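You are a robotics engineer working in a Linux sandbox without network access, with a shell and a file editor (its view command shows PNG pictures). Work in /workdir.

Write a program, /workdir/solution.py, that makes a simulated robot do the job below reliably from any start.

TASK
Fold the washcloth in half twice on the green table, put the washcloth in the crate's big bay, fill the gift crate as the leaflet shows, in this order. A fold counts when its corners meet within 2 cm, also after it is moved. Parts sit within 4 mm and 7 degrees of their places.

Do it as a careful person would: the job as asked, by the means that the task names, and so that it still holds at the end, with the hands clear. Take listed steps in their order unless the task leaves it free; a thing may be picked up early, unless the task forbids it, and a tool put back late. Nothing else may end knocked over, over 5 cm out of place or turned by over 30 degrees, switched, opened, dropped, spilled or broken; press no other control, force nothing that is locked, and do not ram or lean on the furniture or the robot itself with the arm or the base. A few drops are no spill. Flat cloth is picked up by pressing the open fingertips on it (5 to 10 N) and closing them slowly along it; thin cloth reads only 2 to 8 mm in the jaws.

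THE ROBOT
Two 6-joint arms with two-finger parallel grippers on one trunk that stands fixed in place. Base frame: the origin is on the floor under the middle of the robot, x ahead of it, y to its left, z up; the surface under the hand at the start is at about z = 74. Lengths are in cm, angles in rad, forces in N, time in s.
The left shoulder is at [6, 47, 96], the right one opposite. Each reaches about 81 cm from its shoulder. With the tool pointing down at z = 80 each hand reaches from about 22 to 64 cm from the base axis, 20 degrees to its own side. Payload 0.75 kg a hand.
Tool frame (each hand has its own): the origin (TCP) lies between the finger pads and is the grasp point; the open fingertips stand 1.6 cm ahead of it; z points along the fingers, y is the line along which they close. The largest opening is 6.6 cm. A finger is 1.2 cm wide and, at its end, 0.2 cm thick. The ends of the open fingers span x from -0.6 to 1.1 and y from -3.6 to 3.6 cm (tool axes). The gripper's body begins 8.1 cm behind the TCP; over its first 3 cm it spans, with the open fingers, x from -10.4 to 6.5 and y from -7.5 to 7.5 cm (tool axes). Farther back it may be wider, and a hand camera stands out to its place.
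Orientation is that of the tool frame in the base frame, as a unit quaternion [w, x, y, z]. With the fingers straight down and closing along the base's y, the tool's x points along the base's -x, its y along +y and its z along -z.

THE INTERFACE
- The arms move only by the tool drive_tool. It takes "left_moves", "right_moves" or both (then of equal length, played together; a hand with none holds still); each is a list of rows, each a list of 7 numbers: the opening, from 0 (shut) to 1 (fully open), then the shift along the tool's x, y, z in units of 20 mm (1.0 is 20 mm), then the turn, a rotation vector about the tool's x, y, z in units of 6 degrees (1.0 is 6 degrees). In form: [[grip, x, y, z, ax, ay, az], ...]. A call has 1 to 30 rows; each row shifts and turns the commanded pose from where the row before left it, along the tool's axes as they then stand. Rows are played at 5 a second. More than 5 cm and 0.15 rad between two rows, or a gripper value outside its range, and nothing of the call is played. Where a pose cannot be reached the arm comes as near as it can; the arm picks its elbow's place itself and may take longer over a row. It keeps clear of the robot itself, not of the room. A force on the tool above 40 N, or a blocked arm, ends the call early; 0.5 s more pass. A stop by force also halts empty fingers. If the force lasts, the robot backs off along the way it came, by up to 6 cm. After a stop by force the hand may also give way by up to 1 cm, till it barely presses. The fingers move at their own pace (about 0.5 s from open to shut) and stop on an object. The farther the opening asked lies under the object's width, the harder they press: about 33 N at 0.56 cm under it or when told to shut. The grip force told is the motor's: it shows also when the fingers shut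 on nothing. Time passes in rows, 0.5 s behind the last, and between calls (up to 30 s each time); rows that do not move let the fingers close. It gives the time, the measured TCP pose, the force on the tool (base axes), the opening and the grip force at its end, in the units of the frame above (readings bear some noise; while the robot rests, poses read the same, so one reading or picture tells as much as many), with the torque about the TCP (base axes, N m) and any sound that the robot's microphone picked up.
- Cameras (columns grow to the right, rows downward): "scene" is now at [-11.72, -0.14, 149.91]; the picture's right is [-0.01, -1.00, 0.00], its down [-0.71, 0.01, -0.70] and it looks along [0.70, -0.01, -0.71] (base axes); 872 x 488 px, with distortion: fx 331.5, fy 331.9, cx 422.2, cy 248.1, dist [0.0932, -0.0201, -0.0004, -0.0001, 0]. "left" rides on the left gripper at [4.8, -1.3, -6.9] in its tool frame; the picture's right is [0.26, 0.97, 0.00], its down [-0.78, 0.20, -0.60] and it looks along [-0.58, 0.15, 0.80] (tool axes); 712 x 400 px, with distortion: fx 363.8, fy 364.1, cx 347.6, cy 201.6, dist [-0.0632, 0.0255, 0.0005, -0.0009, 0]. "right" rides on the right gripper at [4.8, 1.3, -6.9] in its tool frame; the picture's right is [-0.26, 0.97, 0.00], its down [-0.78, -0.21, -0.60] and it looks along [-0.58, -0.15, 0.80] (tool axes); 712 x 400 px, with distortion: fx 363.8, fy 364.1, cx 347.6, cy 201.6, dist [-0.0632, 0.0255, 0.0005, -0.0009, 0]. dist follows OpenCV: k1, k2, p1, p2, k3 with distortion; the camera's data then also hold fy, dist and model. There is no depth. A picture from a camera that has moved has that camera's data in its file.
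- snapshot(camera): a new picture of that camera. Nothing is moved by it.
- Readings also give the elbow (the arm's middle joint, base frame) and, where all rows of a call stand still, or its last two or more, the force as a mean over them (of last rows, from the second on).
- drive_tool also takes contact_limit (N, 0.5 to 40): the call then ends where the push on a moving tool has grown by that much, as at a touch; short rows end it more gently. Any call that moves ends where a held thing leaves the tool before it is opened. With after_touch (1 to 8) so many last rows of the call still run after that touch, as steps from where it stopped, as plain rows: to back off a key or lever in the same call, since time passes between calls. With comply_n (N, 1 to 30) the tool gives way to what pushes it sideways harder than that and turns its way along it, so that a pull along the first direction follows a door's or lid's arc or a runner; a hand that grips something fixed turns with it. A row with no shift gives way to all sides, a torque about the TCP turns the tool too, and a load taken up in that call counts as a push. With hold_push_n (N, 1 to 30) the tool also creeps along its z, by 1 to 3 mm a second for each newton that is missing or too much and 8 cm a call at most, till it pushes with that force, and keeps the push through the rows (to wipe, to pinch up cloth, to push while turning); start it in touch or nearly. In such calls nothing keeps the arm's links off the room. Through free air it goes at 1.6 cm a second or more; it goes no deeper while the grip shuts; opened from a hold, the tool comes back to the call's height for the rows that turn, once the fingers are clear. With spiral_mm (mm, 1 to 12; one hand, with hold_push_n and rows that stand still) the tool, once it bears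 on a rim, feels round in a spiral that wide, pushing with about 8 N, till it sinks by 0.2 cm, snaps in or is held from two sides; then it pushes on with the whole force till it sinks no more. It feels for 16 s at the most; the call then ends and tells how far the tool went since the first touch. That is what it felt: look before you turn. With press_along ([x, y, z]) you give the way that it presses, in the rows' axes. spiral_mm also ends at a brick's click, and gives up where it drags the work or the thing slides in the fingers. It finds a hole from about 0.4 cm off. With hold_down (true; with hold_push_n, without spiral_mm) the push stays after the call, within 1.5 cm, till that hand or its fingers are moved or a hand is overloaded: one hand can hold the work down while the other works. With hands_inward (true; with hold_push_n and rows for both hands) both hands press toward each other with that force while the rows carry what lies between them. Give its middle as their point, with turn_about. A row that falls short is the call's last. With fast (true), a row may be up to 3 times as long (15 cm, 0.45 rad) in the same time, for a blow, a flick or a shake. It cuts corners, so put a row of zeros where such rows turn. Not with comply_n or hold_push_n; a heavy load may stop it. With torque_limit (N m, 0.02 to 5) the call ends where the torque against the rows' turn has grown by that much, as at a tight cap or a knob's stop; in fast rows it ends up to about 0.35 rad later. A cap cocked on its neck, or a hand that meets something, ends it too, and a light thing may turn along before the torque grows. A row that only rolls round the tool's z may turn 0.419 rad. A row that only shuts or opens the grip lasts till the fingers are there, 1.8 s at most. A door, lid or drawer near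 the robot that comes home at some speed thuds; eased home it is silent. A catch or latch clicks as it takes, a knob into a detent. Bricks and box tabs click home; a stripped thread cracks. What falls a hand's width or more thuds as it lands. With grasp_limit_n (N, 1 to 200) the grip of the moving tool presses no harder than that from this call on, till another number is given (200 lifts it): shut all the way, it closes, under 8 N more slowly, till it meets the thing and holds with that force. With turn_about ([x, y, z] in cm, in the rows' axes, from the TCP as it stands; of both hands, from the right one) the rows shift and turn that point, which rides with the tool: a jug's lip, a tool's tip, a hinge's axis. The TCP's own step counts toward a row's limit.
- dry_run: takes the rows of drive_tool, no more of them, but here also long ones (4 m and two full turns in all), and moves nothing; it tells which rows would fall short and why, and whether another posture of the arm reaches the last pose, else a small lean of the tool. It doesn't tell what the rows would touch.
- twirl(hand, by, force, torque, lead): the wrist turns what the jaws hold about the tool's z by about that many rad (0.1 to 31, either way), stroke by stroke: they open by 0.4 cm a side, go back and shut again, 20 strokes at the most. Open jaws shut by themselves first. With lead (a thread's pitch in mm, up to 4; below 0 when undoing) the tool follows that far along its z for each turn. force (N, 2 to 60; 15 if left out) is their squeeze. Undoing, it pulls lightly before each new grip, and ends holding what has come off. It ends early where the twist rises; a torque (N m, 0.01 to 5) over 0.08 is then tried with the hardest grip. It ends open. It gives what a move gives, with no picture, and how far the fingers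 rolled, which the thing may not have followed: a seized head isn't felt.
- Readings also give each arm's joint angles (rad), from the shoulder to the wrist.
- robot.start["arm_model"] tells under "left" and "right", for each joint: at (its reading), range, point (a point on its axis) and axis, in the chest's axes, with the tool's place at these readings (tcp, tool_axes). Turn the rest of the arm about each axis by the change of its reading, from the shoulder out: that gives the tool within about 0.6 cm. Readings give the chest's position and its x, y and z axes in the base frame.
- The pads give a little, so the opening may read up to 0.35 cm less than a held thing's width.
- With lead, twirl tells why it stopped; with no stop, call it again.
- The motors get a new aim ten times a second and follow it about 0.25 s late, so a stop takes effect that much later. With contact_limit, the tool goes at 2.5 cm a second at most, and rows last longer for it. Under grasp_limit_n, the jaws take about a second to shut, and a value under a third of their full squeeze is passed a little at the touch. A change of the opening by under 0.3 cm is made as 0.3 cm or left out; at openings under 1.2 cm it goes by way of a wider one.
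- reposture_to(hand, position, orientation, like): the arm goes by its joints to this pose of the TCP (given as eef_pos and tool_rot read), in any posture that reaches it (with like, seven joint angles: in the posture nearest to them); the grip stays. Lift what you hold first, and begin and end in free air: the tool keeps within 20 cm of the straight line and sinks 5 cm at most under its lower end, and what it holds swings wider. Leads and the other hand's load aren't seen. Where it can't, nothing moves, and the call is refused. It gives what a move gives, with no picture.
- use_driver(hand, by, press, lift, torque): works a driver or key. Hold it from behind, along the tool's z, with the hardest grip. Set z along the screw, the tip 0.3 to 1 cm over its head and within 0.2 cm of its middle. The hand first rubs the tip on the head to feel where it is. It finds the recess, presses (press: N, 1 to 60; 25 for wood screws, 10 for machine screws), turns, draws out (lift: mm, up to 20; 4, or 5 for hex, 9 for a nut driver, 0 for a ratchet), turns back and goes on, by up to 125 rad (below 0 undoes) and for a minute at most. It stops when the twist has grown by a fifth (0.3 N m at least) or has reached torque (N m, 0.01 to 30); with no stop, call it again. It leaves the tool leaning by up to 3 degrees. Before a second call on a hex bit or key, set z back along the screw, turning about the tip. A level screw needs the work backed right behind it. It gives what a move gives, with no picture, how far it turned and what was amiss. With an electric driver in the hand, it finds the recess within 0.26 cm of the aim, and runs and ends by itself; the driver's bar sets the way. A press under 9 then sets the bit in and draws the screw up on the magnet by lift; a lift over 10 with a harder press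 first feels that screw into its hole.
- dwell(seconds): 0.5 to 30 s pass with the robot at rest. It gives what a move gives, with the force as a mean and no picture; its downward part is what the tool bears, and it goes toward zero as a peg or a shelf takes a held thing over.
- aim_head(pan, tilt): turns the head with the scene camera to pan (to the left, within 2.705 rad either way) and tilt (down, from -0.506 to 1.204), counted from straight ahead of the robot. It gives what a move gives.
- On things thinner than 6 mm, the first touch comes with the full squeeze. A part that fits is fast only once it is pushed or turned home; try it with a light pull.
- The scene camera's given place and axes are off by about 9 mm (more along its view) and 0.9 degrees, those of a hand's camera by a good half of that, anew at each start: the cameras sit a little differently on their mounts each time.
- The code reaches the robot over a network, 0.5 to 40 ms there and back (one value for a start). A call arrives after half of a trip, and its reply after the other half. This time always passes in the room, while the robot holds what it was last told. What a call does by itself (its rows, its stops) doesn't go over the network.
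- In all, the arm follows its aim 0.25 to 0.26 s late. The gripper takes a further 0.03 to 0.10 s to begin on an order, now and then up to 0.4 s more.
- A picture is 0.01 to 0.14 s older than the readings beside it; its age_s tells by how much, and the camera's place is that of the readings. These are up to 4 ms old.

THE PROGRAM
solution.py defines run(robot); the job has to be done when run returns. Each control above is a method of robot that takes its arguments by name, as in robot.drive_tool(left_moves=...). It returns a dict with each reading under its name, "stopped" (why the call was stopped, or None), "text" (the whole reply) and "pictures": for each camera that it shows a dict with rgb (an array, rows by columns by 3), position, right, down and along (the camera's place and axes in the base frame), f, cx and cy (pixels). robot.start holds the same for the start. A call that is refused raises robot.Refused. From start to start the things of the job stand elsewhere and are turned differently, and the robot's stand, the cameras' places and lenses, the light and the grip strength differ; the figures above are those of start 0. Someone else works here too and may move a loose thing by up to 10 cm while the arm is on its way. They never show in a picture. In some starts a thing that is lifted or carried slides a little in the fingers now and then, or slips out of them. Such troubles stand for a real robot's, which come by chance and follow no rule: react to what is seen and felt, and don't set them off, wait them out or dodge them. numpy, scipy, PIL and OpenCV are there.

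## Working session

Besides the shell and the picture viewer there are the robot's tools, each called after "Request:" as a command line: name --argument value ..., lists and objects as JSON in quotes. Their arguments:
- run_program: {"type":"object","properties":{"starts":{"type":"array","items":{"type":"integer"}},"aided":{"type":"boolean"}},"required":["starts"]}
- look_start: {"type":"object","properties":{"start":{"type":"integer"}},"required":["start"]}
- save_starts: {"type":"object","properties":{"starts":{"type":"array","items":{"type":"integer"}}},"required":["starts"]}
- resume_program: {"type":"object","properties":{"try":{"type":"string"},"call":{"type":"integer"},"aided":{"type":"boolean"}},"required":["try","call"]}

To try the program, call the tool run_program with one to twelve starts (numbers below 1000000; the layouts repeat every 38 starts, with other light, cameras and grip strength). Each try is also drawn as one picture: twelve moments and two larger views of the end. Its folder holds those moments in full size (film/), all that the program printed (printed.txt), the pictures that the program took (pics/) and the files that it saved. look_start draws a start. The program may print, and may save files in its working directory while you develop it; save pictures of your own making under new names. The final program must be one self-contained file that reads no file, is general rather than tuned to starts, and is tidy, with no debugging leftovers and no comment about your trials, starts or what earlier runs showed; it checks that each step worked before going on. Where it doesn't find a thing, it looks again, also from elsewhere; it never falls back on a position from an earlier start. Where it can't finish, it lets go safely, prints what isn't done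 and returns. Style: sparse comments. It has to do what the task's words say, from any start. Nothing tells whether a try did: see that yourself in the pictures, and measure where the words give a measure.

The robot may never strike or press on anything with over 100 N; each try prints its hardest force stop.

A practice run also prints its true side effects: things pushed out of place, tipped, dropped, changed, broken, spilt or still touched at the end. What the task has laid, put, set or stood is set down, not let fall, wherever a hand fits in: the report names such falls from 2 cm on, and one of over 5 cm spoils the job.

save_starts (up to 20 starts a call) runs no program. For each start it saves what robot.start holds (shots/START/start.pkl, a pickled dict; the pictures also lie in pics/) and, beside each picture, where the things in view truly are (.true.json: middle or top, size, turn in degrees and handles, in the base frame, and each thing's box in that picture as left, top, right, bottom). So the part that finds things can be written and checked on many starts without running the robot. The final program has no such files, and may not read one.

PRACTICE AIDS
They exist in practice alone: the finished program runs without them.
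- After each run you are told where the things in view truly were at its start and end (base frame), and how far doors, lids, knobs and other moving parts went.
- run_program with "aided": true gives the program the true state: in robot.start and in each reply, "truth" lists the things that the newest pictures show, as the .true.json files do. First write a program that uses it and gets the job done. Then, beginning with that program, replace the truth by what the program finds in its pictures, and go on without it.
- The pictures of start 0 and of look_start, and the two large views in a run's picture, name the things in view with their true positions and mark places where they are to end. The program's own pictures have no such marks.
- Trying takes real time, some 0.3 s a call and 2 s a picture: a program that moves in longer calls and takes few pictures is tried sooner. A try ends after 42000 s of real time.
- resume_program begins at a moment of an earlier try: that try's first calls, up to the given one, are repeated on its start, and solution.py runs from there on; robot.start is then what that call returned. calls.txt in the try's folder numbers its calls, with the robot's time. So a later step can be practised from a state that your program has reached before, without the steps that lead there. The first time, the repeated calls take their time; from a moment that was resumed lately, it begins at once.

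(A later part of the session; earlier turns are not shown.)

```bash
cd /workdir && cat t48.py; for r in 075 080 081 085 091 094 095 097 102 104; do python3 t48.py $r 2>/dev/null | cut -c1-190; done
```

```text
import glob,re,numpy as np,sys
np.set_printoptions(precision=1,suppress=True,linewidth=200)
for f in sorted(glob.glob('runs/*/log.txt')):
    if f[5:8]<(sys.argv[1] if len(sys.argv)>1 else '0'): continue
    t=open(f).read(); g=lambda k:[np.array(m.split(),float).reshape(4,3) for m in re.findall(r'CORNERS '+k+r' \[([^\]]*)\]',t)]
    if not g('before fold_first') or not g('before fold_second'): continue
    C0=g('before fold_first')[0][:,:2]; d=C0-C0.mean(0); o=[np.argmax(d@k) for k in ((-1,1),(-1,1*1),(1,-1),(1,1))]
    o=[np.argmax(d@k) for k in ((-1,1),(1,1),(1,-1),(-1,-1))]
    C=g('before fold_second')[-1][o,:2]; y=(C[0]+C[1]-C[2]-C[3]); y/=np.linalg.norm(y); R=np.array([(y[1],-y[0]),y])
    mx=lambda C:round(float(np.linalg.norm(C[:,None,:2]-C[:,:2],axis=2).max()),2)
    s=f[5:18]+' strip '+str(R@(C[1]-C[0]))+str(R@(C[2]-C[3]))
    for k in ('before stow','end'):
        if g(k): C=g(k)[-1][o]; s+=f' |{k[-4:]} '+' '.join(str((R if k!='end' else np.eye(2))@(c-C[0])[:2]) for c in C[1:])+f' {mx(C)}'
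    print(s,' off',re.findall(r'off middle \[([^\]]*)\]',t))
075_start119/ strip [1.2 1.1][0.7 1.1] |stow [1. 1.] [1. 1.] [ 0.5 -0.2] 1.42 |end [0.9 0.6] [0.6 0.6] [ 0.3 -0.2] 1.08  off ['0.23 0.38']
075_start125/ strip [0.4 1.1][0.4 1.4] |stow [0.4 1.2] [-0.4  1.4] [-0.8 -0.1] 1.72 |end [-0.5 -0.3] [-1.4 -0.1] [-1.1 -1.2] 1.63  off ['-0.13  0.2 ']
075_start135/ strip [1.2 1.2][0.8 1.2] |stow [1.2 1.1] [1.  1.2] [0.2 0.1] 1.63 |end [ 1.  -0.1] [ 0.9 -0.1] [ 0.1 -1. ] 1.27  off ['0.22 0.42']
075_start80/l strip [1.2 0.8][0.5 1.2] |stow [1.2 0.8] [0.1 1.5] [ 0.3 -0.4] 1.92 |end [0.1 0. ] [-0.7  0.1] [-0.5 -1.4] 1.52  off ['0.38 0.09']
080_start38/l strip [1.2 1.2][1.  1.1] |stow [1.3 0.9] [0.5 1.8] [0.1 0.3] 1.87 |end [ 0.6 -0.9] [ 0.2 -0.5] [ 0.3 -2.1] 2.12  off ['0.02 0.36']
080_start39/l strip [1.5 1.1][0.8 1.1] |stow [1.5 1. ] [0.2 1.3] [-0.4 -0. ] 2.15 |end [1.5 0.4] [0.7 0.4] [ 0.3 -0.8] 1.7  off ['0.37 0.01']
080_start48/l strip [3.3 1.3][0.9 1.1] |stow [1.9 1.2] [3.  1.9] [2.3 0.9] 3.56 |end [2. 0.] [ 3.3 -0.1] [ 3.1 -1. ] 3.3  off ['0.06 0.08']
080_start65/l strip [1.1 0.9][0.8 1.1] |stow [1.  1.1] [0.7 0.9] [-1.7 -0.1] 2.95 |end [1.3 0.9] [ 1.2 -0.2] [ 0.2 -0.6] 1.86  off ['0.1 0.3']
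081_start48/l strip [2.5 1.6][0.9 1.5] |stow [0.9 1.4] [1.3 0.2] [ 0.5 -0.3] 1.82 |end [-1.  0.] [-1.  -0.8] [-1.1 -1.6] 1.94  off ['0.01 0.35']
081_start58/l strip [0.9 0.8][-0.   0.8] |stow [0.8 0.7] [0.4 0.8] [ 0.5 -0.7] 1.5 |end [0.6 0. ] [0.5 0. ] [ 0.7 -1.3] 1.48  off ['-0.04  0.25']
081_start65/l strip [0.7 1.1][0.4 1.2] |stow [0.7 1.1] [0.1 1.3] [-0.1 -0. ] 1.35 |end [0.3 0. ] [-0.4  0. ] [-0.6 -0.7] 1.14  off ['0.24 0.11']
085_start38/l strip [0.7 1.1][0.5 1.3] |stow [0.7 1.1] [0.2 0.8] [-0.2 -0.2] 1.58 |end [0.3 0. ] [-0.1  0. ] [-0.4 -1. ] 1.22  off ['-0.05  0.33']
085_start39/l strip [0.9 1.2][0.7 1.2] |stow [1.  1.1] [0.5 1.4] [-0.1  0.2] 1.49 |end [ 1.3 -0.5] [ 1.1 -0.4] [ 0.8 -1.7] 1.88  off ['0.15 0.12']
085_start41/l strip [0.8 1. ][0.5 1.2] |stow [0.7 1. ] [0.1 1.3] [-0.2 -0.1] 1.43 |end [0.3 1.1] [-0.1  1.1] [-0.4  0.1] 1.22  off ['0.12 0.58']
085_start46/l strip [1.1 1.1][0.9 1.1] |stow [1.2 1.1] [1.3 0.7] [ 0.5 -0.3] 1.63 |end [1.1 0. ] [ 1.4 -0.2] [ 0.4 -1.1] 1.41  off ['0.15 0.51']
085_start52/l strip [0.7 1.3][0.7 1.4] |stow [0.8 1.3] [0.3 1. ] [-1.   0.5] 1.97 |end [0.7 0.4] [ 0.4 -0.5] [-1.  -1.1] 2.27  off ['-0.02  0.2 ']
087_start39/l strip [0.7 1.3][0.6 1.2] |stow [0.7 1.3] [0.6 1.3] [-0.2  0.6] 1.53 |end [0.7 0.5] [0.9 0.2] [ 0.3 -0.3] 0.92  off ['0.13 0.47']
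087_start45/l strip [0.7 1.2][0.1 1.3] |stow [0.7 0.9] [0.4 0.7] [ 0.7 -1.1] 2.0 |end [1. 0.] [ 0.9 -0.1] [ 1.2 -1.4] 1.84  off ['-0.03  0.24']
087_start52/l strip [1.3 0.9][0.2 0.9] |stow [1.2 0.6] [1.  0.7] [ 0.8 -0.8] 1.6 |end [ 0.3 -0.4] [ 0.2 -0.2] [-0.2 -1.5] 1.51  off ['-0.11  0.12']
087_start58/l strip [-0.1  1.5][-0.   1.6] |stow [-0.1  1.5] [0.6 0.6] [0.2 0.3] 1.5 |end [-0.6  1.3] [0.1 0.7] [-0.1  0.4] 1.43  off ['0.13 0.05']
087_start60/l strip [-0.8  1.9][0.7 2.1] |stow [-0.8  2. ] [-0.7  1.9] [-2.8 -7.5] 9.71 |end [0.4 0.9] [0.6 0.9] [0.1 0.8] 1.08  off ['0.08 0.26']
087_start71/l strip [0.3 1.6][0.5 1.7] |stow [0.3 1.6] [ 0.5 -0.4] [-0.2 -0.6] 2.21 |end [-0.3  0. ] [-0.4 -0.9] [-1.8 -0.9] 2.01  off ['0.18 0.47']
088_start45/l strip [1.  0.8][0.  0.8] |stow [0.9 0.9] [0.7 0.9] [ 0.7 -0.6] 1.51 |end [0.7 0.4] [0.7 0.6] [ 0.8 -0.7] 1.3  off ['0.04 0.4 ']
088_start47/l strip [0.7 0.8][-0.4  0.9] |stow [0.6 0.6] [0.4 0.6] [ 0.7 -1.1] 1.73 |end [0.3 0. ] [0.1 0. ] [ 0.5 -1.1] 1.21  off ['0.14 0.07']
088_start52/l strip [0.7 1.1][0.6 1.2] |stow [0.6 1.1] [0.3 1. ] [-0.4  0.2] 1.36 |end [0.4 0. ] [0.2 0. ] [-0.3 -0.7] 0.99  off ['0.04 0.15']
088_start53/l strip [0.6 1.2][0.7 1.1] |stow [0.5 1.2] [ 0.9 -0.3] [ 0.2 -1.1] 2.3 |end [0.5 0. ] [ 0.5 -0.6] [-0.3 -1.4] 1.61  off ['-0.2   0.17']
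088_start60/l strip [0.7 0.8][-0.1  0.9] |stow [0.7 0.8] [0.7 0.7] [ 0.9 -0.9] 1.71 |end [0.6 0. ] [0.8 0. ] [ 1.  -1.4] 1.72  off ['0.09 0.24']
088_start71/l strip [0.4 1.2][0.3 1.3] |stow [0.4 1.2] [-0.1  1.4] [-0.3  0. ] 1.41 |end [-0.2 -0.6] [-0.7 -0.1] [-1.  -1.3] 1.64  off ['0.24 0.39']
091_start53/l strip [0.9 1. ][0.6 1.1] |stow [0.8 1. ] [1.  0.3] [ 0.7 -0.8] 1.8 |end [0.4 0. ] [ 0.6 -0.5] [ 0.4 -1.7] 1.75  off ['-0.06  0.05']
091_start56/l strip [0.5 1.2][0.5 1.3] |stow [0.5 1.2] [0.3 1.3] [-1.3  0. ] 2.16 |end [0.6 0.5] [0.3 0.7] [-0.5 -0.3] 1.36  off ['0.07 0.15']
091_start61/l strip [1.1 0.6][0.4 0.8] |stow [1.  0.5] [0.6 0.5] [ 0.4 -1.1] 1.71 |end [1.  0.1] [0.7 0.3] [ 0.5 -1.3] 1.61  off ['0.2  0.18']
091_start68/l strip [0.8 1.3][0.5 1.3] |stow [0.6 1.3] [1.4 0.5] [ 0.1 -0. ] 1.52 |end [0.7 0.2] [ 1.7 -0.3] [ 1.3 -1. ] 1.73  off ['0.3  0.24']
091_start71/l strip [0.7 1.1][0.4 1.3] |stow [0.6 1.1] [0.8 0.6] [ 0.3 -0.3] 1.51 |end [0.3 0.4] [0.7 0.1] [ 0.8 -1.1] 1.58  off ['0.16 0.36']
091_start75/l strip [1.2 0.9][0.6 1.1] |stow [1.2 0.9] [1.2 0.2] [ 0.9 -0.8] 1.73 |end [1. 0.] [ 1.3 -0.2] [ 1.1 -1.4] 1.78  off ['0.14 0.12']
094_start77/l strip [1.  0.8][0.6 1. ] |stow [0.9 0.8] [1.3 0.2] [ 0.9 -0.9] 1.7 |end [1.  0.1] [ 1.3 -0.6] [ 1.4 -2. ] 2.44  off ['0.36 0.11']
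094_start78/l strip [0.6 1.2][0.5 1.4] |stow [0.6 1.2] [0.5 1. ] [-0.5 -0.1] 1.7 |end [-0.4  0. ] [-0.4 -0.2] [-0.8 -1.2] 1.44  off ['0.09 0.36']
094_start79/l strip [0.8 1.3][0.5 1.4] |stow [0.8 1.3] [0.5 1.3] [-0.2  0.8] 1.53 |end [0.7 0.5] [ 0.6 -0.8] [ 0.4 -1.1] 1.63  off ['0.02 0.37']
094_start82/l strip [1.  0.9][0.7 1.5] |stow [0.9 1. ] [1.  0.5] [0.4 0.1] 1.35 |end [ 0.4 -0.3] [ 0.4 -1.3] [ 0.2 -1.6] 1.61  off ['-0.04  0.25']
094_start83/l strip [1.1 0.9][0.4 1.1] |stow [1.  0.9] [0.8 1. ] [ 0.6 -0.4] 1.41 |end [0.7 1.2] [0.6 1.3] [0.3 0. ] 1.43  off ['0.07 0.35']
094_start84/l strip [0.7 1.1][0.6 1.3] |stow [0.8 1.1] [0.8 0.8] [ 0.1 -0.3] 1.57 |end [0.9 0. ] [ 0.9 -0.1] [ 0.8 -1.1] 1.36  off ['0.19 0.38']
094_start88/l strip [0.8 1.2][0.6 1.5] |stow [0.8 1.3] [0.8 0.6] [-0.   0.5] 1.53 |end [0.5 0.6] [0.5 0.1] [ 0.  -0.2] 0.94  off ['0.04 0.01']
094_start96/l strip [1.  1.1][0.8 1.3] |stow [1.  1.1] [0.9 0.9] [ 0.4 -0.1] 1.49 |end [0.8 0.1] [ 0.9 -0.1] [ 0.5 -0.8] 0.95  off ['0.06 0.2 ']
095_start100/ strip [0.7 1.1][0.7 1.3] |stow [0.6 1.2] [0.6 0.6] [ 0.  -0.4] 1.71 |end [0.5 0.1] [ 0.3 -0.3] [-0.4 -1.3] 1.66  off ['0.26 0.2 ']
095_start102/ strip [1.1 1. ][0.5 1.2] |stow [1.2 0.9] [0.9 1.1] [ 0.9 -0.5] 1.6 |end [0.8 0. ] [0.7 0. ] [ 0.2 -1.1] 1.25  off ['0.01 0.12']
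095_start103/ strip [0.6 1.1][0.5 1.4] |stow [0.6 1.2] [1. 1.] [ 0.4 -0.2] 1.41 |end [0.2 0.1] [0.2 0.1] [ 0.1 -1. ] 1.1  off ['-0.    0.28']
095_start114/ strip [0.8 1.2][0.6 1.4] |stow [0.9 1.2] [0.5 0.4] [-0.3  0.1] 1.63 |end [0.7 0.1] [ 0.3 -0.5] [-0.6 -1.1] 1.77  off ['-0.03  0.12']
095_start118/ strip [1.  0.8][0.4 1.1] |stow [1.  0.8] [0.7 0.1] [ 0.6 -1.1] 1.94 |end [0.7 0. ] [ 0.4 -0.4] [ 0.4 -1.9] 1.94  off ['0.33 0.15']
095_start128/ strip [0.8 1. ][0.6 1.1] |stow [0.7 0.9] [0.3 0.6] [-0.2 -0.3] 1.5 |end [0.8 0.5] [1.  0.3] [ 1.  -1.1] 1.61  off ['0.14 0.06']
095_start85/l strip [1.1 1. ][0.4 1.2] |stow [1.  0.9] [0.3 1. ] [-0.3 -0.1] 1.64 |end [0.5 0. ] [ 0.3 -0.3] [-0.3 -0.9] 1.2  off ['0.28 0.12']
095_start86/l strip [2.7 1.3][0.4 1.2] |stow [0.7 0.1] [-0.3  1.7] [-0.6  0.2] 1.92 |end [ 0.7 -1.3] [-0.2  0. ] [-1.6 -0.8] 2.35  off ['0.26 0.36']
095_start95/l strip [1.1 0.8][0.5 1. ] |stow [1.1 0.8] [ 1.  -0.1] [ 0.6 -1.1] 1.96 |end [0.9 0. ] [ 1.1 -0.5] [ 0.8 -1.7] 1.88  off ['0.31 0.33']
095_start98/l strip [0.8 0.9][0.5 1.1] |stow [0.8 0.9] [0.4 1.1] [-0.1 -0.1] 1.35 |end [0.6 0. ] [0.3 0. ] [ 0.  -1.1] 1.25  off ['0.31 0.11']
097_start100/ strip [0.7 1.1][0.3 1.3] |stow [0.7 1. ] [0.4 1.3] [0.1 0. ] 1.36 |end [0.4 0.2] [0.4 0.2] [ 0.3 -0.8] 1.0  off ['0.14 0.33']
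097_start102/ strip [0.8 1.1][0.4 1.2] |stow [0.7 1. ] [0.8 0.8] [ 0.6 -0.3] 1.3 |end [ 0.9 -0.3] [ 1.  -0.2] [ 1.  -1.3] 1.64  off ['0.06 0.2 ']
097_start118/ strip [0.6 1.1][0.4 1.3] |stow [0.7 1.1] [0.3 1.3] [0.2 0. ] 1.33 |end [ 0.4 -0.3] [ 0.2 -0.1] [ 0.3 -1.4] 1.43  off ['0.14 0.14']
097_start75/l strip [0.8 1.2][0.6 1.5] |stow [0.8 1.1] [0.4 2.7] [-1.5  1.2] 2.73 |end [0.3 1.3] [0.  1.6] [-2.   0.6] 2.4  off ['0.01 0.21']
097_start77/l strip [0.7 1.1][0.5 1.3] |stow [0.7 1.1] [0.4 1.1] [0.1 0.3] 1.3 |end [0.7 1.2] [0.4 1.3] [0.2 0.1] 1.39  off ['0.08 0.12']
097_start85/l strip [0.9 1.1][0.6 1.3] |stow [0.9 1.1] [0.5 1.2] [-0.1  0.3] 1.42 |end [0.7 1.1] [0.6 1.1] [-0.3  0.1] 1.41  off ['0.09 0.11']
097_start95/l strip [0.6 1. ][0.3 1.2] |stow [0.6 1.1] [0.4 1.2] [0. 0.] 1.26 |end [0.3 0.2] [0.5 0.2] [ 0.5 -0.9] 1.12  off ['0.23 0.34']
102_start66/l strip [0.6 1.1][0.3 1.3] |stow [0.6 1.1] [0.8 1.2] [ 0.6 -0.1] 1.44 |end [0.2 0. ] [0.2 0. ] [ 0.3 -0.9] 0.95  off ['-0.01  0.22']
102_start67/l strip [1.  0.8][0.5 1. ] |stow [1.1 0.9] [1.4 0.6] [ 1.  -0.2] 1.52 |end [ 0.8 -0.2] [ 1.1 -0.2] [ 0.7 -1.3] 1.48  off ['0.17 0.3 ']
102_start69/l strip [0.8 1.3][0.7 1.5] |stow [0.8 1.4] [0.7 0.6] [0.1 0.3] 1.61 |end [0.7 1.4] [0.7 0.4] [0.3 0.3] 1.57  off ['0.01 0.08']
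102_start70/l strip [0.6 1. ][0.5 1.1] |stow [0.6 1.1] [0.2 1.2] [ 0.  -0.2] 1.43 |end [ 0.6 -0.3] [ 0.3 -0.1] [ 0.3 -1.4] 1.43  off ['0.07 0.37']
102_start72/l strip [0.7 1.1][0.5 1.4] |stow [0.7 1.2] [0.9 0.9] [0.1 0.1] 1.39 |end [0.2 0.1] [0.2 0.1] [-0.2 -0.7] 0.89  off ['0.01 0.23']
102_start73/l strip [0.8 1. ][0.8 1.1] |stow [0.8 1. ] [0.7 1.1] [-0.1  0. ] 1.36 |end [ 1.1 -0.4] [ 1.2 -0.3] [ 0.5 -1.3] 1.39  off ['0.07 0.34']
102_start74/l strip [0.9 1.2][0.8 1.2] |stow [0.9 1.1] [0.7 1.5] [-0.   0.5] 1.66 |end [0.4 0.9] [0.4 1.3] [-0.3  0.1] 1.39  off ['0.06 0.31']
104_start3687 strip [1.1 1.2][1.1 1.1] |stow [1.1 1.1] [0.5 2.2] [0.  0.7] 2.26 |end [0.8 0. ] [0.3 0. ] [-0.4 -0.8] 1.44  off ['-0.04  0.4 ']
080_start38/l strip [1.2 1.2][1.  1.1] |stow [1.3 0.9] [0.5 1.8] [0.1 0.3] 1.87 |end [ 0.6 -0.9] [ 0.2 -0.5] [ 0.3 -2.1] 2.12  off ['0.02 0.36']
080_start39/l strip [1.5 1.1][0.8 1.1] |stow [1.5 1. ] [0.2 1.3] [-0.4 -0. ] 2.15 |end [1.5 0.4] [0.7 0.4] [ 0.3 -0.8] 1.7  off ['0.37 0.01']
080_start48/l strip [3.3 1.3][0.9 1.1] |stow [1.9 1.2] [3.  1.9] [2.3 0.9] 3.56 |end [2. 0.] [ 3.3 -0.1] [ 3.1 -1. ] 3.3  off ['0.06 0.08']
080_start65/l strip [1.1 0.9][0.8 1.1] |stow [1.  1.1] [0.7 0.9] [-1.7 -0.1] 2.95 |end [1.3 0.9] [ 1.2 -0.2] [ 0.2 -0.6] 1.86  off ['0.1 0.3']
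081_start48/l strip [2.5 1.6][0.9 1.5] |stow [0.9 1.4] [1.3 0.2] [ 0.5 -0.3] 1.82 |end [-1.  0.] [-1.  -0.8] [-1.1 -1.6] 1.94  off ['0.01 0.35']
081_start58/l strip [0.9 0.8][-0.   0.8] |stow [0.8 0.7] [0.4 0.8] [ 0.5 -0.7] 1.5 |end [0.6 0. ] [0.5 0. ] [ 0.7 -1.3] 1.48  off ['-0.04  0.25']
081_start65/l strip [0.7 1.1][0.4 1.2] |stow [0.7 1.1] [0.1 1.3] [-0.1 -0. ] 1.35 |end [0.3 0. ] [-0.4  0. ] [-0.6 -0.7] 1.14  off ['0.24 0.11']
085_start38/l strip [0.7 1.1][0.5 1.3] |stow [0.7 1.1] [0.2 0.8] [-0.2 -0.2] 1.58 |end [0.3 0. ] [-0.1  0. ] [-0.4 -1. ] 1.22  off ['-0.05  0.33']
085_start39/l strip [0.9 1.2][0.7 1.2] |stow [1.  1.1] [0.5 1.4] [-0.1  0.2] 1.49 |end [ 1.3 -0.5] [ 1.1 -0.4] [ 0.8 -1.7] 1.88  off ['0.15 0.12']
085_start41/l strip [0.8 1. ][0.5 1.2] |stow [0.7 1. ] [0.1 1.3] [-0.2 -0.1] 1.43 |end [0.3 1.1] [-0.1  1.1] [-0.4  0.1] 1.22  off ['0.12 0.58']
085_start46/l strip [1.1 1.1][0.9 1.1] |stow [1.2 1.1] [1.3 0.7] [ 0.5 -0.3] 1.63 |end [1.1 0. ] [ 1.4 -0.2] [ 0.4 -1.1] 1.41  off ['0.15 0.51']
085_start52/l strip [0.7 1.3][0.7 1.4] |stow [0.8 1.3] [0.3 1. ] [-1.   0.5] 1.97 |end [0.7 0.4] [ 0.4 -0.5] [-1.  -1.1] 2.27  off ['-0.02  0.2 ']
087_start39/l strip [0.7 1.3][0.6 1.2] |stow [0.7 1.3] [0.6 1.3] [-0.2  0.6] 1.53 |end [0.7 0.5] [0.9 0.2] [ 0.3 -0.3] 0.92  off ['0.13 0.47']
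087_start45/l strip [0.7 1.2][0.1 1.3] |stow [0.7 0.9] [0.4 0.7] [ 0.7 -1.1] 2.0 |end [1. 0.] [ 0.9 -0.1] [ 1.2 -1.4] 1.84  off ['-0.03  0.24']
087_start52/l strip [1.3 0.9][0.2 0.9] |stow [1.2 0.6] [1.  0.7] [ 0.8 -0.8] 1.6 |end [ 0.3 -0.4] [ 0.2 -0.2] [-0.2 -1.5] 1.51  off ['-0.11  0.12']
087_start58/l strip [-0.1  1.5][-0.   1.6] |stow [-0.1  1.5] [0.6 0.6] [0.2 0.3] 1.5 |end [-0.6  1.3] [0.1 0.7] [-0.1  0.4] 1.43  off ['0.13 0.05']
087_start60/l strip [-0.8  1.9][0.7 2.1] |stow [-0.8  2. ] [-0.7  1.9] [-2.8 -7.5] 9.71 |end [0.4 0.9] [0.6 0.9] [0.1 0.8] 1.08  off ['0.08 0.26']
087_start71/l strip [0.3 1.6][0.5 1.7] |stow [0.3 1.6] [ 0.5 -0.4] [-0.2 -0.6] 2.21 |end [-0.3  0. ] [-0.4 -0.9] [-1.8 -0.9] 2.01  off ['0.18 0.47']
088_start45/l strip [1.  0.8][0.  0.8] |stow [0.9 0.9] [0.7 0.9] [ 0.7 -0.6] 1.51 |end [0.7 0.4] [0.7 0.6] [ 0.8 -0.7] 1.3  off ['0.04 0.4 ']
088_start47/l strip [0.7 0.8][-0.4  0.9] |stow [0.6 0.6] [0.4 0.6] [ 0.7 -1.1] 1.73 |end [0.3 0. ] [0.1 0. ] [ 0.5 -1.1] 1.21  off ['0.14 0.07']
088_start52/l strip [0.7 1.1][0.6 1.2] |stow [0.6 1.1] [0.3 1. ] [-0.4  0.2] 1.36 |end [0.4 0. ] [0.2 0. ] [-0.3 -0.7] 0.99  off ['0.04 0.15']
088_start53/l strip [0.6 1.2][0.7 1.1] |stow [0.5 1.2] [ 0.9 -0.3] [ 0.2 -1.1] 2.3 |end [0.5 0. ] [ 0.5 -0.6] [-0.3 -1.4] 1.61  off ['-0.2   0.17']
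088_start60/l strip [0.7 0.8][-0.1  0.9] |stow [0.7 0.8] [0.7 0.7] [ 0.9 -0.9] 1.71 |end [0.6 0. ] [0.8 0. ] [ 1.  -1.4] 1.72  off ['0.09 0.24']
088_start71/l strip [0.4 1.2][0.3 1.3] |stow [0.4 1.2] [-0.1  1.4] [-0.3  0. ] 1.41 |end [-0.2 -0.6] [-0.7 -0.1] [-1.  -1.3] 1.64  off ['0.24 0.39']
091_start53/l strip [0.9 1. ][0.6 1.1] |stow [0.8 1. ] [1.  0.3] [ 0.7 -0.8] 1.8 |end [0.4 0. ] [ 0.6 -0.5] [ 0.4 -1.7] 1.75  off ['-0.06  0.05']
091_start56/l strip [0.5 1.2][0.5 1.3] |stow [0.5 1.2] [0.3 1.3] [-1.3  0. ] 2.16 |end [0.6 0.5] [0.3 0.7] [-0.5 -0.3] 1.36  off ['0.07 0.15']
091_start61/l strip [1.1 0.6][0.4 0.8] |stow [1.  0.5] [0.6 0.5] [ 0.4 -1.1] 1.71 |end [1.  0.1] [0.7 0.3] [ 0.5 -1.3] 1.61  off ['0.2  0.18']
091_start68/l strip [0.8 1.3][0.5 1.3] |stow [0.6 1.3] [1.4 0.5] [ 0.1 -0. ] 1.52 |end [0.7 0.2] [ 1.7 -0.3] [ 1.3 -1. ] 1.73  off ['0.3  0.24']
091_start71/l strip [0.7 1.1][0.4 1.3] |stow [0.6 1.1] [0.8 0.6] [ 0.3 -0.3] 1.51 |end [0.3 0.4] [0.7 0.1] [ 0.8 -1.1] 1.58  off ['0.16 0.36']
091_start75/l strip [1.2 0.9][0.6 1.1] |stow [1.2 0.9] [1.2 0.2] [ 0.9 -0.8] 1.73 |end [1. 0.] [ 1.3 -0.2] [ 1.1 -1.4] 1.78  off ['0.14 0.12']
< truncated lines 112-277 >
...9 1.2] [0.5 0.4] [-0.3  0.1] 1.63 |end [0.7 0.1] [ 0.3 -0.5] [-0.6 -1.1] 1.77  off ['-0.03  0.12']
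095_start118/ strip [1.  0.8][0.4 1.1] |stow [1.  0.8] [0.7 0.1] [ 0.6 -1.1] 1.94 |end [0.7 0. ] [ 0.4 -0.4] [ 0.4 -1.9] 1.94  off ['0.33 0.15']
095_start128/ strip [0.8 1. ][0.6 1.1] |stow [0.7 0.9] [0.3 0.6] [-0.2 -0.3] 1.5 |end [0.8 0.5] [1.  0.3] [ 1.  -1.1] 1.61  off ['0.14 0.06']
095_start85/l strip [1.1 1. ][0.4 1.2] |stow [1.  0.9] [0.3 1. ] [-0.3 -0.1] 1.64 |end [0.5 0. ] [ 0.3 -0.3] [-0.3 -0.9] 1.2  off ['0.28 0.12']
095_start86/l strip [2.7 1.3][0.4 1.2] |stow [0.7 0.1] [-0.3  1.7] [-0.6  0.2] 1.92 |end [ 0.7 -1.3] [-0.2  0. ] [-1.6 -0.8] 2.35  off ['0.26 0.36']
095_start95/l strip [1.1 0.8][0.5 1. ] |stow [1.1 0.8] [ 1.  -0.1] [ 0.6 -1.1] 1.96 |end [0.9 0. ] [ 1.1 -0.5] [ 0.8 -1.7] 1.88  off ['0.31 0.33']
095_start98/l strip [0.8 0.9][0.5 1.1] |stow [0.8 0.9] [0.4 1.1] [-0.1 -0.1] 1.35 |end [0.6 0. ] [0.3 0. ] [ 0.  -1.1] 1.25  off ['0.31 0.11']
097_start100/ strip [0.7 1.1][0.3 1.3] |stow [0.7 1. ] [0.4 1.3] [0.1 0. ] 1.36 |end [0.4 0.2] [0.4 0.2] [ 0.3 -0.8] 1.0  off ['0.14 0.33']
097_start102/ strip [0.8 1.1][0.4 1.2] |stow [0.7 1. ] [0.8 0.8] [ 0.6 -0.3] 1.3 |end [ 0.9 -0.3] [ 1.  -0.2] [ 1.  -1.3] 1.64  off ['0.06 0.2 ']
097_start118/ strip [0.6 1.1][0.4 1.3] |stow [0.7 1.1] [0.3 1.3] [0.2 0. ] 1.33 |end [ 0.4 -0.3] [ 0.2 -0.1] [ 0.3 -1.4] 1.43  off ['0.14 0.14']
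097_start75/l strip [0.8 1.2][0.6 1.5] |stow [0.8 1.1] [0.4 2.7] [-1.5  1.2] 2.73 |end [0.3 1.3] [0.  1.6] [-2.   0.6] 2.4  off ['0.01 0.21']
097_start77/l strip [0.7 1.1][0.5 1.3] |stow [0.7 1.1] [0.4 1.1] [0.1 0.3] 1.3 |end [0.7 1.2] [0.4 1.3] [0.2 0.1] 1.39  off ['0.08 0.12']
097_start85/l strip [0.9 1.1][0.6 1.3] |stow [0.9 1.1] [0.5 1.2] [-0.1  0.3] 1.42 |end [0.7 1.1] [0.6 1.1] [-0.3  0.1] 1.41  off ['0.09 0.11']
097_start95/l strip [0.6 1. ][0.3 1.2] |stow [0.6 1.1] [0.4 1.2] [0. 0.] 1.26 |end [0.3 0.2] [0.5 0.2] [ 0.5 -0.9] 1.12  off ['0.23 0.34']
102_start66/l strip [0.6 1.1][0.3 1.3] |stow [0.6 1.1] [0.8 1.2] [ 0.6 -0.1] 1.44 |end [0.2 0. ] [0.2 0. ] [ 0.3 -0.9] 0.95  off ['-0.01  0.22']
102_start67/l strip [1.  0.8][0.5 1. ] |stow [1.1 0.9] [1.4 0.6] [ 1.  -0.2] 1.52 |end [ 0.8 -0.2] [ 1.1 -0.2] [ 0.7 -1.3] 1.48  off ['0.17 0.3 ']
102_start69/l strip [0.8 1.3][0.7 1.5] |stow [0.8 1.4] [0.7 0.6] [0.1 0.3] 1.61 |end [0.7 1.4] [0.7 0.4] [0.3 0.3] 1.57  off ['0.01 0.08']
102_start70/l strip [0.6 1. ][0.5 1.1] |stow [0.6 1.1] [0.2 1.2] [ 0.  -0.2] 1.43 |end [ 0.6 -0.3] [ 0.3 -0.1] [ 0.3 -1.4] 1.43  off ['0.07 0.37']
102_start72/l strip [0.7 1.1][0.5 1.4] |stow [0.7 1.2] [0.9 0.9] [0.1 0.1] 1.39 |end [0.2 0.1] [0.2 0.1] [-0.2 -0.7] 0.89  off ['0.01 0.23']
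102_start73/l strip [0.8 1. ][0.8 1.1] |stow [0.8 1. ] [0.7 1.1] [-0.1  0. ] 1.36 |end [ 1.1 -0.4] [ 1.2 -0.3] [ 0.5 -1.3] 1.39  off ['0.07 0.34']
102_start74/l strip [0.9 1.2][0.8 1.2] |stow [0.9 1.1] [0.7 1.5] [-0.   0.5] 1.66 |end [0.4 0.9] [0.4 1.3] [-0.3  0.1] 1.39  off ['0.06 0.31']
104_start3687 strip [1.1 1.2][1.1 1.1] |stow [1.1 1.1] [0.5 2.2] [0.  0.7] 2.26 |end [0.8 0. ] [0.3 0. ] [-0.4 -0.8] 1.44  off ['-0.04  0.4 ']
094_start77/l strip [1.  0.8][0.6 1. ] |stow [0.9 0.8] [1.3 0.2] [ 0.9 -0.9] 1.7 |end [1.  0.1] [ 1.3 -0.6] [ 1.4 -2. ] 2.44  off ['0.36 0.11']
094_start78/l strip [0.6 1.2][0.5 1.4] |stow [0.6 1.2] [0.5 1. ] [-0.5 -0.1] 1.7 |end [-0.4  0. ] [-0.4 -0.2] [-0.8 -1.2] 1.44  off ['0.09 0.36']
094_start79/l strip [0.8 1.3][0.5 1.4] |stow [0.8 1.3] [0.5 1.3] [-0.2  0.8] 1.53 |end [0.7 0.5] [ 0.6 -0.8] [ 0.4 -1.1] 1.63  off ['0.02 0.37']
094_start82/l strip [1.  0.9][0.7 1.5] |stow [0.9 1. ] [1.  0.5] [0.4 0.1] 1.35 |end [ 0.4 -0.3] [ 0.4 -1.3] [ 0.2 -1.6] 1.61  off ['-0.04  0.25']
094_start83/l strip [1.1 0.9][0.4 1.1] |stow [1.  0.9] [0.8 1. ] [ 0.6 -0.4] 1.41 |end [0.7 1.2] [0.6 1.3] [0.3 0. ] 1.43  off ['0.07 0.35']
094_start84/l strip [0.7 1.1][0.6 1.3] |stow [0.8 1.1] [0.8 0.8] [ 0.1 -0.3] 1.57 |end [0.9 0. ] [ 0.9 -0.1] [ 0.8 -1.1] 1.36  off ['0.19 0.38']
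094_start88/l strip [0.8 1.2][0.6 1.5] |stow [0.8 1.3] [0.8 0.6] [-0.   0.5] 1.53 |end [0.5 0.6] [0.5 0.1] [ 0.  -0.2] 0.94  off ['0.04 0.01']
094_start96/l strip [1.  1.1][0.8 1.3] |stow [1.  1.1] [0.9 0.9] [ 0.4 -0.1] 1.49 |end [0.8 0.1] [ 0.9 -0.1] [ 0.5 -0.8] 0.95  off ['0.06 0.2 ']
095_start100/ strip [0.7 1.1][0.7 1.3] |stow [0.6 1.2] [0.6 0.6] [ 0.  -0.4] 1.71 |end [0.5 0.1] [ 0.3 -0.3] [-0.4 -1.3] 1.66  off ['0.26 0.2 ']
095_start102/ strip [1.1 1. ][0.5 1.2] |stow [1.2 0.9] [0.9 1.1] [ 0.9 -0.5] 1.6 |end [0.8 0. ] [0.7 0. ] [ 0.2 -1.1] 1.25  off ['0.01 0.12']
095_start103/ strip [0.6 1.1][0.5 1.4] |stow [0.6 1.2] [1. 1.] [ 0.4 -0.2] 1.41 |end [0.2 0.1] [0.2 0.1] [ 0.1 -1. ] 1.1  off ['-0.    0.28']
095_start114/ strip [0.8 1.2][0.6 1.4] |stow [0.9 1.2] [0.5 0.4] [-0.3  0.1] 1.63 |end [0.7 0.1] [ 0.3 -0.5] [-0.6 -1.1] 1.77  off ['-0.03  0.12']
095_start118/ strip [1.  0.8][0.4 1.1] |stow [1.  0.8] [0.7 0.1] [ 0.6 -1.1] 1.94 |end [0.7 0. ] [ 0.4 -0.4] [ 0.4 -1.9] 1.94  off ['0.33 0.15']
095_start128/ strip [0.8 1. ][0.6 1.1] |stow [0.7 0.9] [0.3 0.6] [-0.2 -0.3] 1.5 |end [0.8 0.5] [1.  0.3] [ 1.  -1.1] 1.61  off ['0.14 0.06']
095_start85/l strip [1.1 1. ][0.4 1.2] |stow [1.  0.9] [0.3 1. ] [-0.3 -0.1] 1.64 |end [0.5 0. ] [ 0.3 -0.3] [-0.3 -0.9] 1.2  off ['0.28 0.12']
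095_start86/l strip [2.7 1.3][0.4 1.2] |stow [0.7 0.1] [-0.3  1.7] [-0.6  0.2] 1.92 |end [ 0.7 -1.3] [-0.2  0. ] [-1.6 -0.8] 2.35  off ['0.26 0.36']
095_start95/l strip [1.1 0.8][0.5 1. ] |stow [1.1 0.8] [ 1.  -0.1] [ 0.6 -1.1] 1.96 |end [0.9 0. ] [ 1.1 -0.5] [ 0.8 -1.7] 1.88  off ['0.31 0.33']
095_start98/l strip [0.8 0.9][0.5 1.1] |stow [0.8 0.9] [0.4 1.1] [-0.1 -0.1] 1.35 |end [0.6 0. ] [0.3 0. ] [ 0.  -1.1] 1.25  off ['0.31 0.11']
097_start100/ strip [0.7 1.1][0.3 1.3] |stow [0.7 1. ] [0.4 1.3] [0.1 0. ] 1.36 |end [0.4 0.2] [0.4 0.2] [ 0.3 -0.8] 1.0  off ['0.14 0.33']
097_start102/ strip [0.8 1.1][0.4 1.2] |stow [0.7 1. ] [0.8 0.8] [ 0.6 -0.3] 1.3 |end [ 0.9 -0.3] [ 1.  -0.2] [ 1.  -1.3] 1.64  off ['0.06 0.2 ']
097_start118/ strip [0.6 1.1][0.4 1.3] |stow [0.7 1.1] [0.3 1.3] [0.2 0. ] 1.33 |end [ 0.4 -0.3] [ 0.2 -0.1] [ 0.3 -1.4] 1.43  off ['0.14 0.14']
097_start75/l strip [0.8 1.2][0.6 1.5] |stow [0.8 1.1] [0.4 2.7] [-1.5  1.2] 2.73 |end [0.3 1.3] [0.  1.6] [-2.   0.6] 2.4  off ['0.01 0.21']
097_start77/l strip [0.7 1.1][0.5 1.3] |stow [0.7 1.1] [0.4 1.1] [0.1 0.3] 1.3 |end [0.7 1.2] [0.4 1.3] [0.2 0.1] 1.39  off ['0.08 0.12']
097_start85/l strip [0.9 1.1][0.6 1.3] |stow [0.9 1.1] [0.5 1.2] [-0.1  0.3] 1.42 |end [0.7 1.1] [0.6 1.1] [-0.3  0.1] 1.41  off ['0.09 0.11']
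097_start95/l strip [0.6 1. ][0.3 1.2] |stow [0.6 1.1] [0.4 1.2] [0. 0.] 1.26 |end [0.3 0.2] [0.5 0.2] [ 0.5 -0.9] 1.12  off ['0.23 0.34']
102_start66/l strip [0.6 1.1][0.3 1.3] |stow [0.6 1.1] [0.8 1.2] [ 0.6 -0.1] 1.44 |end [0.2 0. ] [0.2 0. ] [ 0.3 -0.9] 0.95  off ['-0.01  0.22']
102_start67/l strip [1.  0.8][0.5 1. ] |stow [1.1 0.9] [1.4 0.6] [ 1.  -0.2] 1.52 |end [ 0.8 -0.2] [ 1.1 -0.2] [ 0.7 -1.3] 1.48  off ['0.17 0.3 ']
102_start69/l strip [0.8 1.3][0.7 1.5] |stow [0.8 1.4] [0.7 0.6] [0.1 0.3] 1.61 |end [0.7 1.4] [0.7 0.4] [0.3 0.3] 1.57  off ['0.01 0.08']
102_start70/l strip [0.6 1. ][0.5 1.1] |stow [0.6 1.1] [0.2 1.2] [ 0.  -0.2] 1.43 |end [ 0.6 -0.3] [ 0.3 -0.1] [ 0.3 -1.4] 1.43  off ['0.07 0.37']
102_start72/l strip [0.7 1.1][0.5 1.4] |stow [0.7 1.2] [0.9 0.9] [0.1 0.1] 1.39 |end [0.2 0.1] [0.2 0.1] [-0.2 -0.7] 0.89  off ['0.01 0.23']
102_start73/l strip [0.8 1. ][0.8 1.1] |stow [0.8 1. ] [0.7 1.1] [-0.1  0. ] 1.36 |end [ 1.1 -0.4] [ 1.2 -0.3] [ 0.5 -1.3] 1.39  off ['0.07 0.34']
102_start74/l strip [0.9 1.2][0.8 1.2] |stow [0.9 1.1] [0.7 1.5] [-0.   0.5] 1.66 |end [0.4 0.9] [0.4 1.3] [-0.3  0.1] 1.39  off ['0.06 0.31']
104_start3687 strip [1.1 1.2][1.1 1.1] |stow [1.1 1.1] [0.5 2.2] [0.  0.7] 2.26 |end [0.8 0. ] [0.3 0. ] [-0.4 -0.8] 1.44  off ['-0.04  0.4 ']
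095_start100/ strip [0.7 1.1][0.7 1.3] |stow [0.6 1.2] [0.6 0.6] [ 0.  -0.4] 1.71 |end [0.5 0.1] [ 0.3 -0.3] [-0.4 -1.3] 1.66  off ['0.26 0.2 ']
095_start102/ strip [1.1 1. ][0.5 1.2] |stow [1.2 0.9] [0.9 1.1] [ 0.9 -0.5] 1.6 |end [0.8 0. ] [0.7 0. ] [ 0.2 -1.1] 1.25  off ['0.01 0.12']
095_start103/ strip [0.6 1.1][0.5 1.4] |stow [0.6 1.2] [1. 1.] [ 0.4 -0.2] 1.41 |end [0.2 0.1] [0.2 0.1] [ 0.1 -1. ] 1.1  off ['-0.    0.28']
095_start114/ strip [0.8 1.2][0.6 1.4] |stow [0.9 1.2] [0.5 0.4] [-0.3  0.1] 1.63 |end [0.7 0.1] [ 0.3 -0.5] [-0.6 -1.1] 1.77  off ['-0.03  0.12']
095_start118/ strip [1.  0.8][0.4 1.1] |stow [1.  0.8] [0.7 0.1] [ 0.6 -1.1] 1.94 |end [0.7 0. ] [ 0.4 -0.4] [ 0.4 -1.9] 1.94  off ['0.33 0.15']
095_start128/ strip [0.8 1. ][0.6 1.1] |stow [0.7 0.9] [0.3 0.6] [-0.2 -0.3] 1.5 |end [0.8 0.5] [1.  0.3] [ 1.  -1.1] 1.61  off ['0.14 0.06']
095_start85/l strip [1.1 1. ][0.4 1.2] |stow [1.  0.9] [0.3 1. ] [-0.3 -0.1] 1.64 |end [0.5 0. ] [ 0.3 -0.3] [-0.3 -0.9] 1.2  off ['0.28 0.12']
095_start86/l strip [2.7 1.3][0.4 1.2] |stow [0.7 0.1] [-0.3  1.7] [-0.6  0.2] 1.92 |end [ 0.7 -1.3] [-0.2  0. ] [-1.6 -0.8] 2.35  off ['0.26 0.36']
095_start95/l strip [1.1 0.8][0.5 1. ] |stow [1.1 0.8] [ 1.  -0.1] [ 0.6 -1.1] 1.96 |end [0.9 0. ] [ 1.1 -0.5] [ 0.8 -1.7] 1.88  off ['0.31 0.33']
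095_start98/l strip [0.8 0.9][0.5 1.1] |stow [0.8 0.9] [0.4 1.1] [-0.1 -0.1] 1.35 |end [0.6 0. ] [0.3 0. ] [ 0.  -1.1] 1.25  off ['0.31 0.11']
097_start100/ strip [0.7 1.1][0.3 1.3] |stow [0.7 1. ] [0.4 1.3] [0.1 0. ] 1.36 |end [0.4 0.2] [0.4 0.2] [ 0.3 -0.8] 1.0  off ['0.14 0.33']
097_start102/ strip [0.8 1.1][0.4 1.2] |stow [0.7 1. ] [0.8 0.8] [ 0.6 -0.3] 1.3 |end [ 0.9 -0.3] [ 1.  -0.2] [ 1.  -1.3] 1.64  off ['0.06 0.2 ']
097_start118/ strip [0.6 1.1][0.4 1.3] |stow [0.7 1.1] [0.3 1.3] [0.2 0. ] 1.33 |end [ 0.4 -0.3] [ 0.2 -0.1] [ 0.3 -1.4] 1.43  off ['0.14 0.14']
097_start75/l strip [0.8 1.2][0.6 1.5] |stow [0.8 1.1] [0.4 2.7] [-1.5  1.2] 2.73 |end [0.3 1.3] [0.  1.6] [-2.   0.6] 2.4  off ['0.01 0.21']
097_start77/l strip [0.7 1.1][0.5 1.3] |stow [0.7 1.1] [0.4 1.1] [0.1 0.3] 1.3 |end [0.7 1.2] [0.4 1.3] [0.2 0.1] 1.39  off ['0.08 0.12']
097_start85/l strip [0.9 1.1][0.6 1.3] |stow [0.9 1.1] [0.5 1.2] [-0.1  0.3] 1.42 |end [0.7 1.1] [0.6 1.1] [-0.3  0.1] 1.41  off ['0.09 0.11']
097_start95/l strip [0.6 1. ][0.3 1.2] |stow [0.6 1.1] [0.4 1.2] [0. 0.] 1.26 |end [0.3 0.2] [0.5 0.2] [ 0.5 -0.9] 1.12  off ['0.23 0.34']
102_start66/l strip [0.6 1.1][0.3 1.3] |stow [0.6 1.1] [0.8 1.2] [ 0.6 -0.1] 1.44 |end [0.2 0. ] [0.2 0. ] [ 0.3 -0.9] 0.95  off ['-0.01  0.22']
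102_start67/l strip [1.  0.8][0.5 1. ] |stow [1.1 0.9] [1.4 0.6] [ 1.  -0.2] 1.52 |end [ 0.8 -0.2] [ 1.1 -0.2] [ 0.7 -1.3] 1.48  off ['0.17 0.3 ']
102_start69/l strip [0.8 1.3][0.7 1.5] |stow [0.8 1.4] [0.7 0.6] [0.1 0.3] 1.61 |end [0.7 1.4] [0.7 0.4] [0.3 0.3] 1.57  off ['0.01 0.08']
102_start70/l strip [0.6 1. ][0.5 1.1] |stow [0.6 1.1] [0.2 1.2] [ 0.  -0.2] 1.43 |end [ 0.6 -0.3] [ 0.3 -0.1] [ 0.3 -1.4] 1.43  off ['0.07 0.37']
102_start72/l strip [0.7 1.1][0.5 1.4] |stow [0.7 1.2] [0.9 0.9] [0.1 0.1] 1.39 |end [0.2 0.1] [0.2 0.1] [-0.2 -0.7] 0.89  off ['0.01 0.23']
102_start73/l strip [0.8 1. ][0.8 1.1] |stow [0.8 1. ] [0.7 1.1] [-0.1  0. ] 1.36 |end [ 1.1 -0.4] [ 1.2 -0.3] [ 0.5 -1.3] 1.39  off ['0.07 0.34']
102_start74/l strip [0.9 1.2][0.8 1.2] |stow [0.9 1.1] [0.7 1.5] [-0.   0.5] 1.66 |end [0.4 0.9] [0.4 1.3] [-0.3  0.1] 1.39  off ['0.06 0.31']
104_start3687 strip [1.1 1.2][1.1 1.1] |stow [1.1 1.1] [0.5 2.2] [0.  0.7] 2.26 |end [0.8 0. ] [0.3 0. ] [-0.4 -0.8] 1.44  off ['-0.04  0.4 ']
097_start100/ strip [0.7 1.1][0.3 1.3] |stow [0.7 1. ] [0.4 1.3] [0.1 0. ] 1.36 |end [0.4 0.2] [0.4 0.2] [ 0.3 -0.8] 1.0  off ['0.14 0.33']
097_start102/ strip [0.8 1.1][0.4 1.2] |stow [0.7 1. ] [0.8 0.8] [ 0.6 -0.3] 1.3 |end [ 0.9 -0.3] [ 1.  -0.2] [ 1.  -1.3] 1.64  off ['0.06 0.2 ']
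097_start118/ strip [0.6 1.1][0.4 1.3] |stow [0.7 1.1] [0.3 1.3] [0.2 0. ] 1.33 |end [ 0.4 -0.3] [ 0.2 -0.1] [ 0.3 -1.4] 1.43  off ['0.14 0.14']
097_start75/l strip [0.8 1.2][0.6 1.5] |stow [0.8 1.1] [0.4 2.7] [-1.5  1.2] 2.73 |end [0.3 1.3] [0.  1.6] [-2.   0.6] 2.4  off ['0.01 0.21']
097_start77/l strip [0.7 1.1][0.5 1.3] |stow [0.7 1.1] [0.4 1.1] [0.1 0.3] 1.3 |end [0.7 1.2] [0.4 1.3] [0.2 0.1] 1.39  off ['0.08 0.12']
097_start85/l strip [0.9 1.1][0.6 1.3] |stow [0.9 1.1] [0.5 1.2] [-0.1  0.3] 1.42 |end [0.7 1.1] [0.6 1.1] [-0.3  0.1] 1.41  off ['0.09 0.11']
097_start95/l strip [0.6 1. ][0.3 1.2] |stow [0.6 1.1] [0.4 1.2] [0. 0.] 1.26 |end [0.3 0.2] [0.5 0.2] [ 0.5 -0.9] 1.12  off ['0.23 0.34']
102_start66/l strip [0.6 1.1][0.3 1.3] |stow [0.6 1.1] [0.8 1.2] [ 0.6 -0.1] 1.44 |end [0.2 0. ] [0.2 0. ] [ 0.3 -0.9] 0.95  off ['-0.01  0.22']
102_start67/l strip [1.  0.8][0.5 1. ] |stow [1.1 0.9] [1.4 0.6] [ 1.  -0.2] 1.52 |end [ 0.8 -0.2] [ 1.1 -0.2] [ 0.7 -1.3] 1.48  off ['0.17 0.3 ']
102_start69/l strip [0.8 1.3][0.7 1.5] |stow [0.8 1.4] [0.7 0.6] [0.1 0.3] 1.61 |end [0.7 1.4] [0.7 0.4] [0.3 0.3] 1.57  off ['0.01 0.08']
102_start70/l strip [0.6 1. ][0.5 1.1] |stow [0.6 1.1] [0.2 1.2] [ 0.  -0.2] 1.43 |end [ 0.6 -0.3] [ 0.3 -0.1] [ 0.3 -1.4] 1.43  off ['0.07 0.37']
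102_start72/l strip [0.7 1.1][0.5 1.4] |stow [0.7 1.2] [0.9 0.9] [0.1 0.1] 1.39 |end [0.2 0.1] [0.2 0.1] [-0.2 -0.7] 0.89  off ['0.01 0.23']
102_start73/l strip [0.8 1. ][0.8 1.1] |stow [0.8 1. ] [0.7 1.1] [-0.1  0. ] 1.36 |end [ 1.1 -0.4] [ 1.2 -0.3] [ 0.5 -1.3] 1.39  off ['0.07 0.34']
102_start74/l strip [0.9 1.2][0.8 1.2] |stow [0.9 1.1] [0.7 1.5] [-0.   0.5] 1.66 |end [0.4 0.9] [0.4 1.3] [-0.3  0.1] 1.39  off ['0.06 0.31']
104_start3687 strip [1.1 1.2][1.1 1.1] |stow [1.1 1.1] [0.5 2.2] [0.  0.7] 2.26 |end [0.8 0. ] [0.3 0. ] [-0.4 -0.8] 1.44  off ['-0.04  0.4 ']
102_start66/l strip [0.6 1.1][0.3 1.3] |stow [0.6 1.1] [0.8 1.2] [ 0.6 -0.1] 1.44 |end [0.2 0. ] [0.2 0. ] [ 0.3 -0.9] 0.95  off ['-0.01  0.22']
102_start67/l strip [1.  0.8][0.5 1. ] |stow [1.1 0.9] [1.4 0.6] [ 1.  -0.2] 1.52 |end [ 0.8 -0.2] [ 1.1 -0.2] [ 0.7 -1.3] 1.48  off ['0.17 0.3 ']
102_start69/l strip [0.8 1.3][0.7 1.5] |stow [0.8 1.4] [0.7 0.6] [0.1 0.3] 1.61 |end [0.7 1.4] [0.7 0.4] [0.3 0.3] 1.57  off ['0.01 0.08']
102_start70/l strip [0.6 1. ][0.5 1.1] |stow [0.6 1.1] [0.2 1.2] [ 0.  -0.2] 1.43 |end [ 0.6 -0.3] [ 0.3 -0.1] [ 0.3 -1.4] 1.43  off ['0.07 0.37']
102_start72/l strip [0.7 1.1][0.5 1.4] |stow [0.7 1.2] [0.9 0.9] [0.1 0.1] 1.39 |end [0.2 0.1] [0.2 0.1] [-0.2 -0.7] 0.89  off ['0.01 0.23']
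102_start73/l strip [0.8 1. ][0.8 1.1] |stow [0.8 1. ] [0.7 1.1] [-0.1  0. ] 1.36 |end [ 1.1 -0.4] [ 1.2 -0.3] [ 0.5 -1.3] 1.39  off ['0.07 0.34']
102_start74/l strip [0.9 1.2][0.8 1.2] |stow [0.9 1.1] [0.7 1.5] [-0.   0.5] 1.66 |end [0.4 0.9] [0.4 1.3] [-0.3  0.1] 1.39  off ['0.06 0.31']
104_start3687 strip [1.1 1.2][1.1 1.1] |stow [1.1 1.1] [0.5 2.2] [0.  0.7] 2.26 |end [0.8 0. ] [0.3 0. ] [-0.4 -0.8] 1.44  off ['-0.04  0.4 ']
104_start3687 strip [1.1 1.2][1.1 1.1] |stow [1.1 1.1] [0.5 2.2] [0.  0.7] 2.26 |end [0.8 0. ] [0.3 0. ] [-0.4 -0.8] 1.44  off ['-0.04  0.4 ']
```

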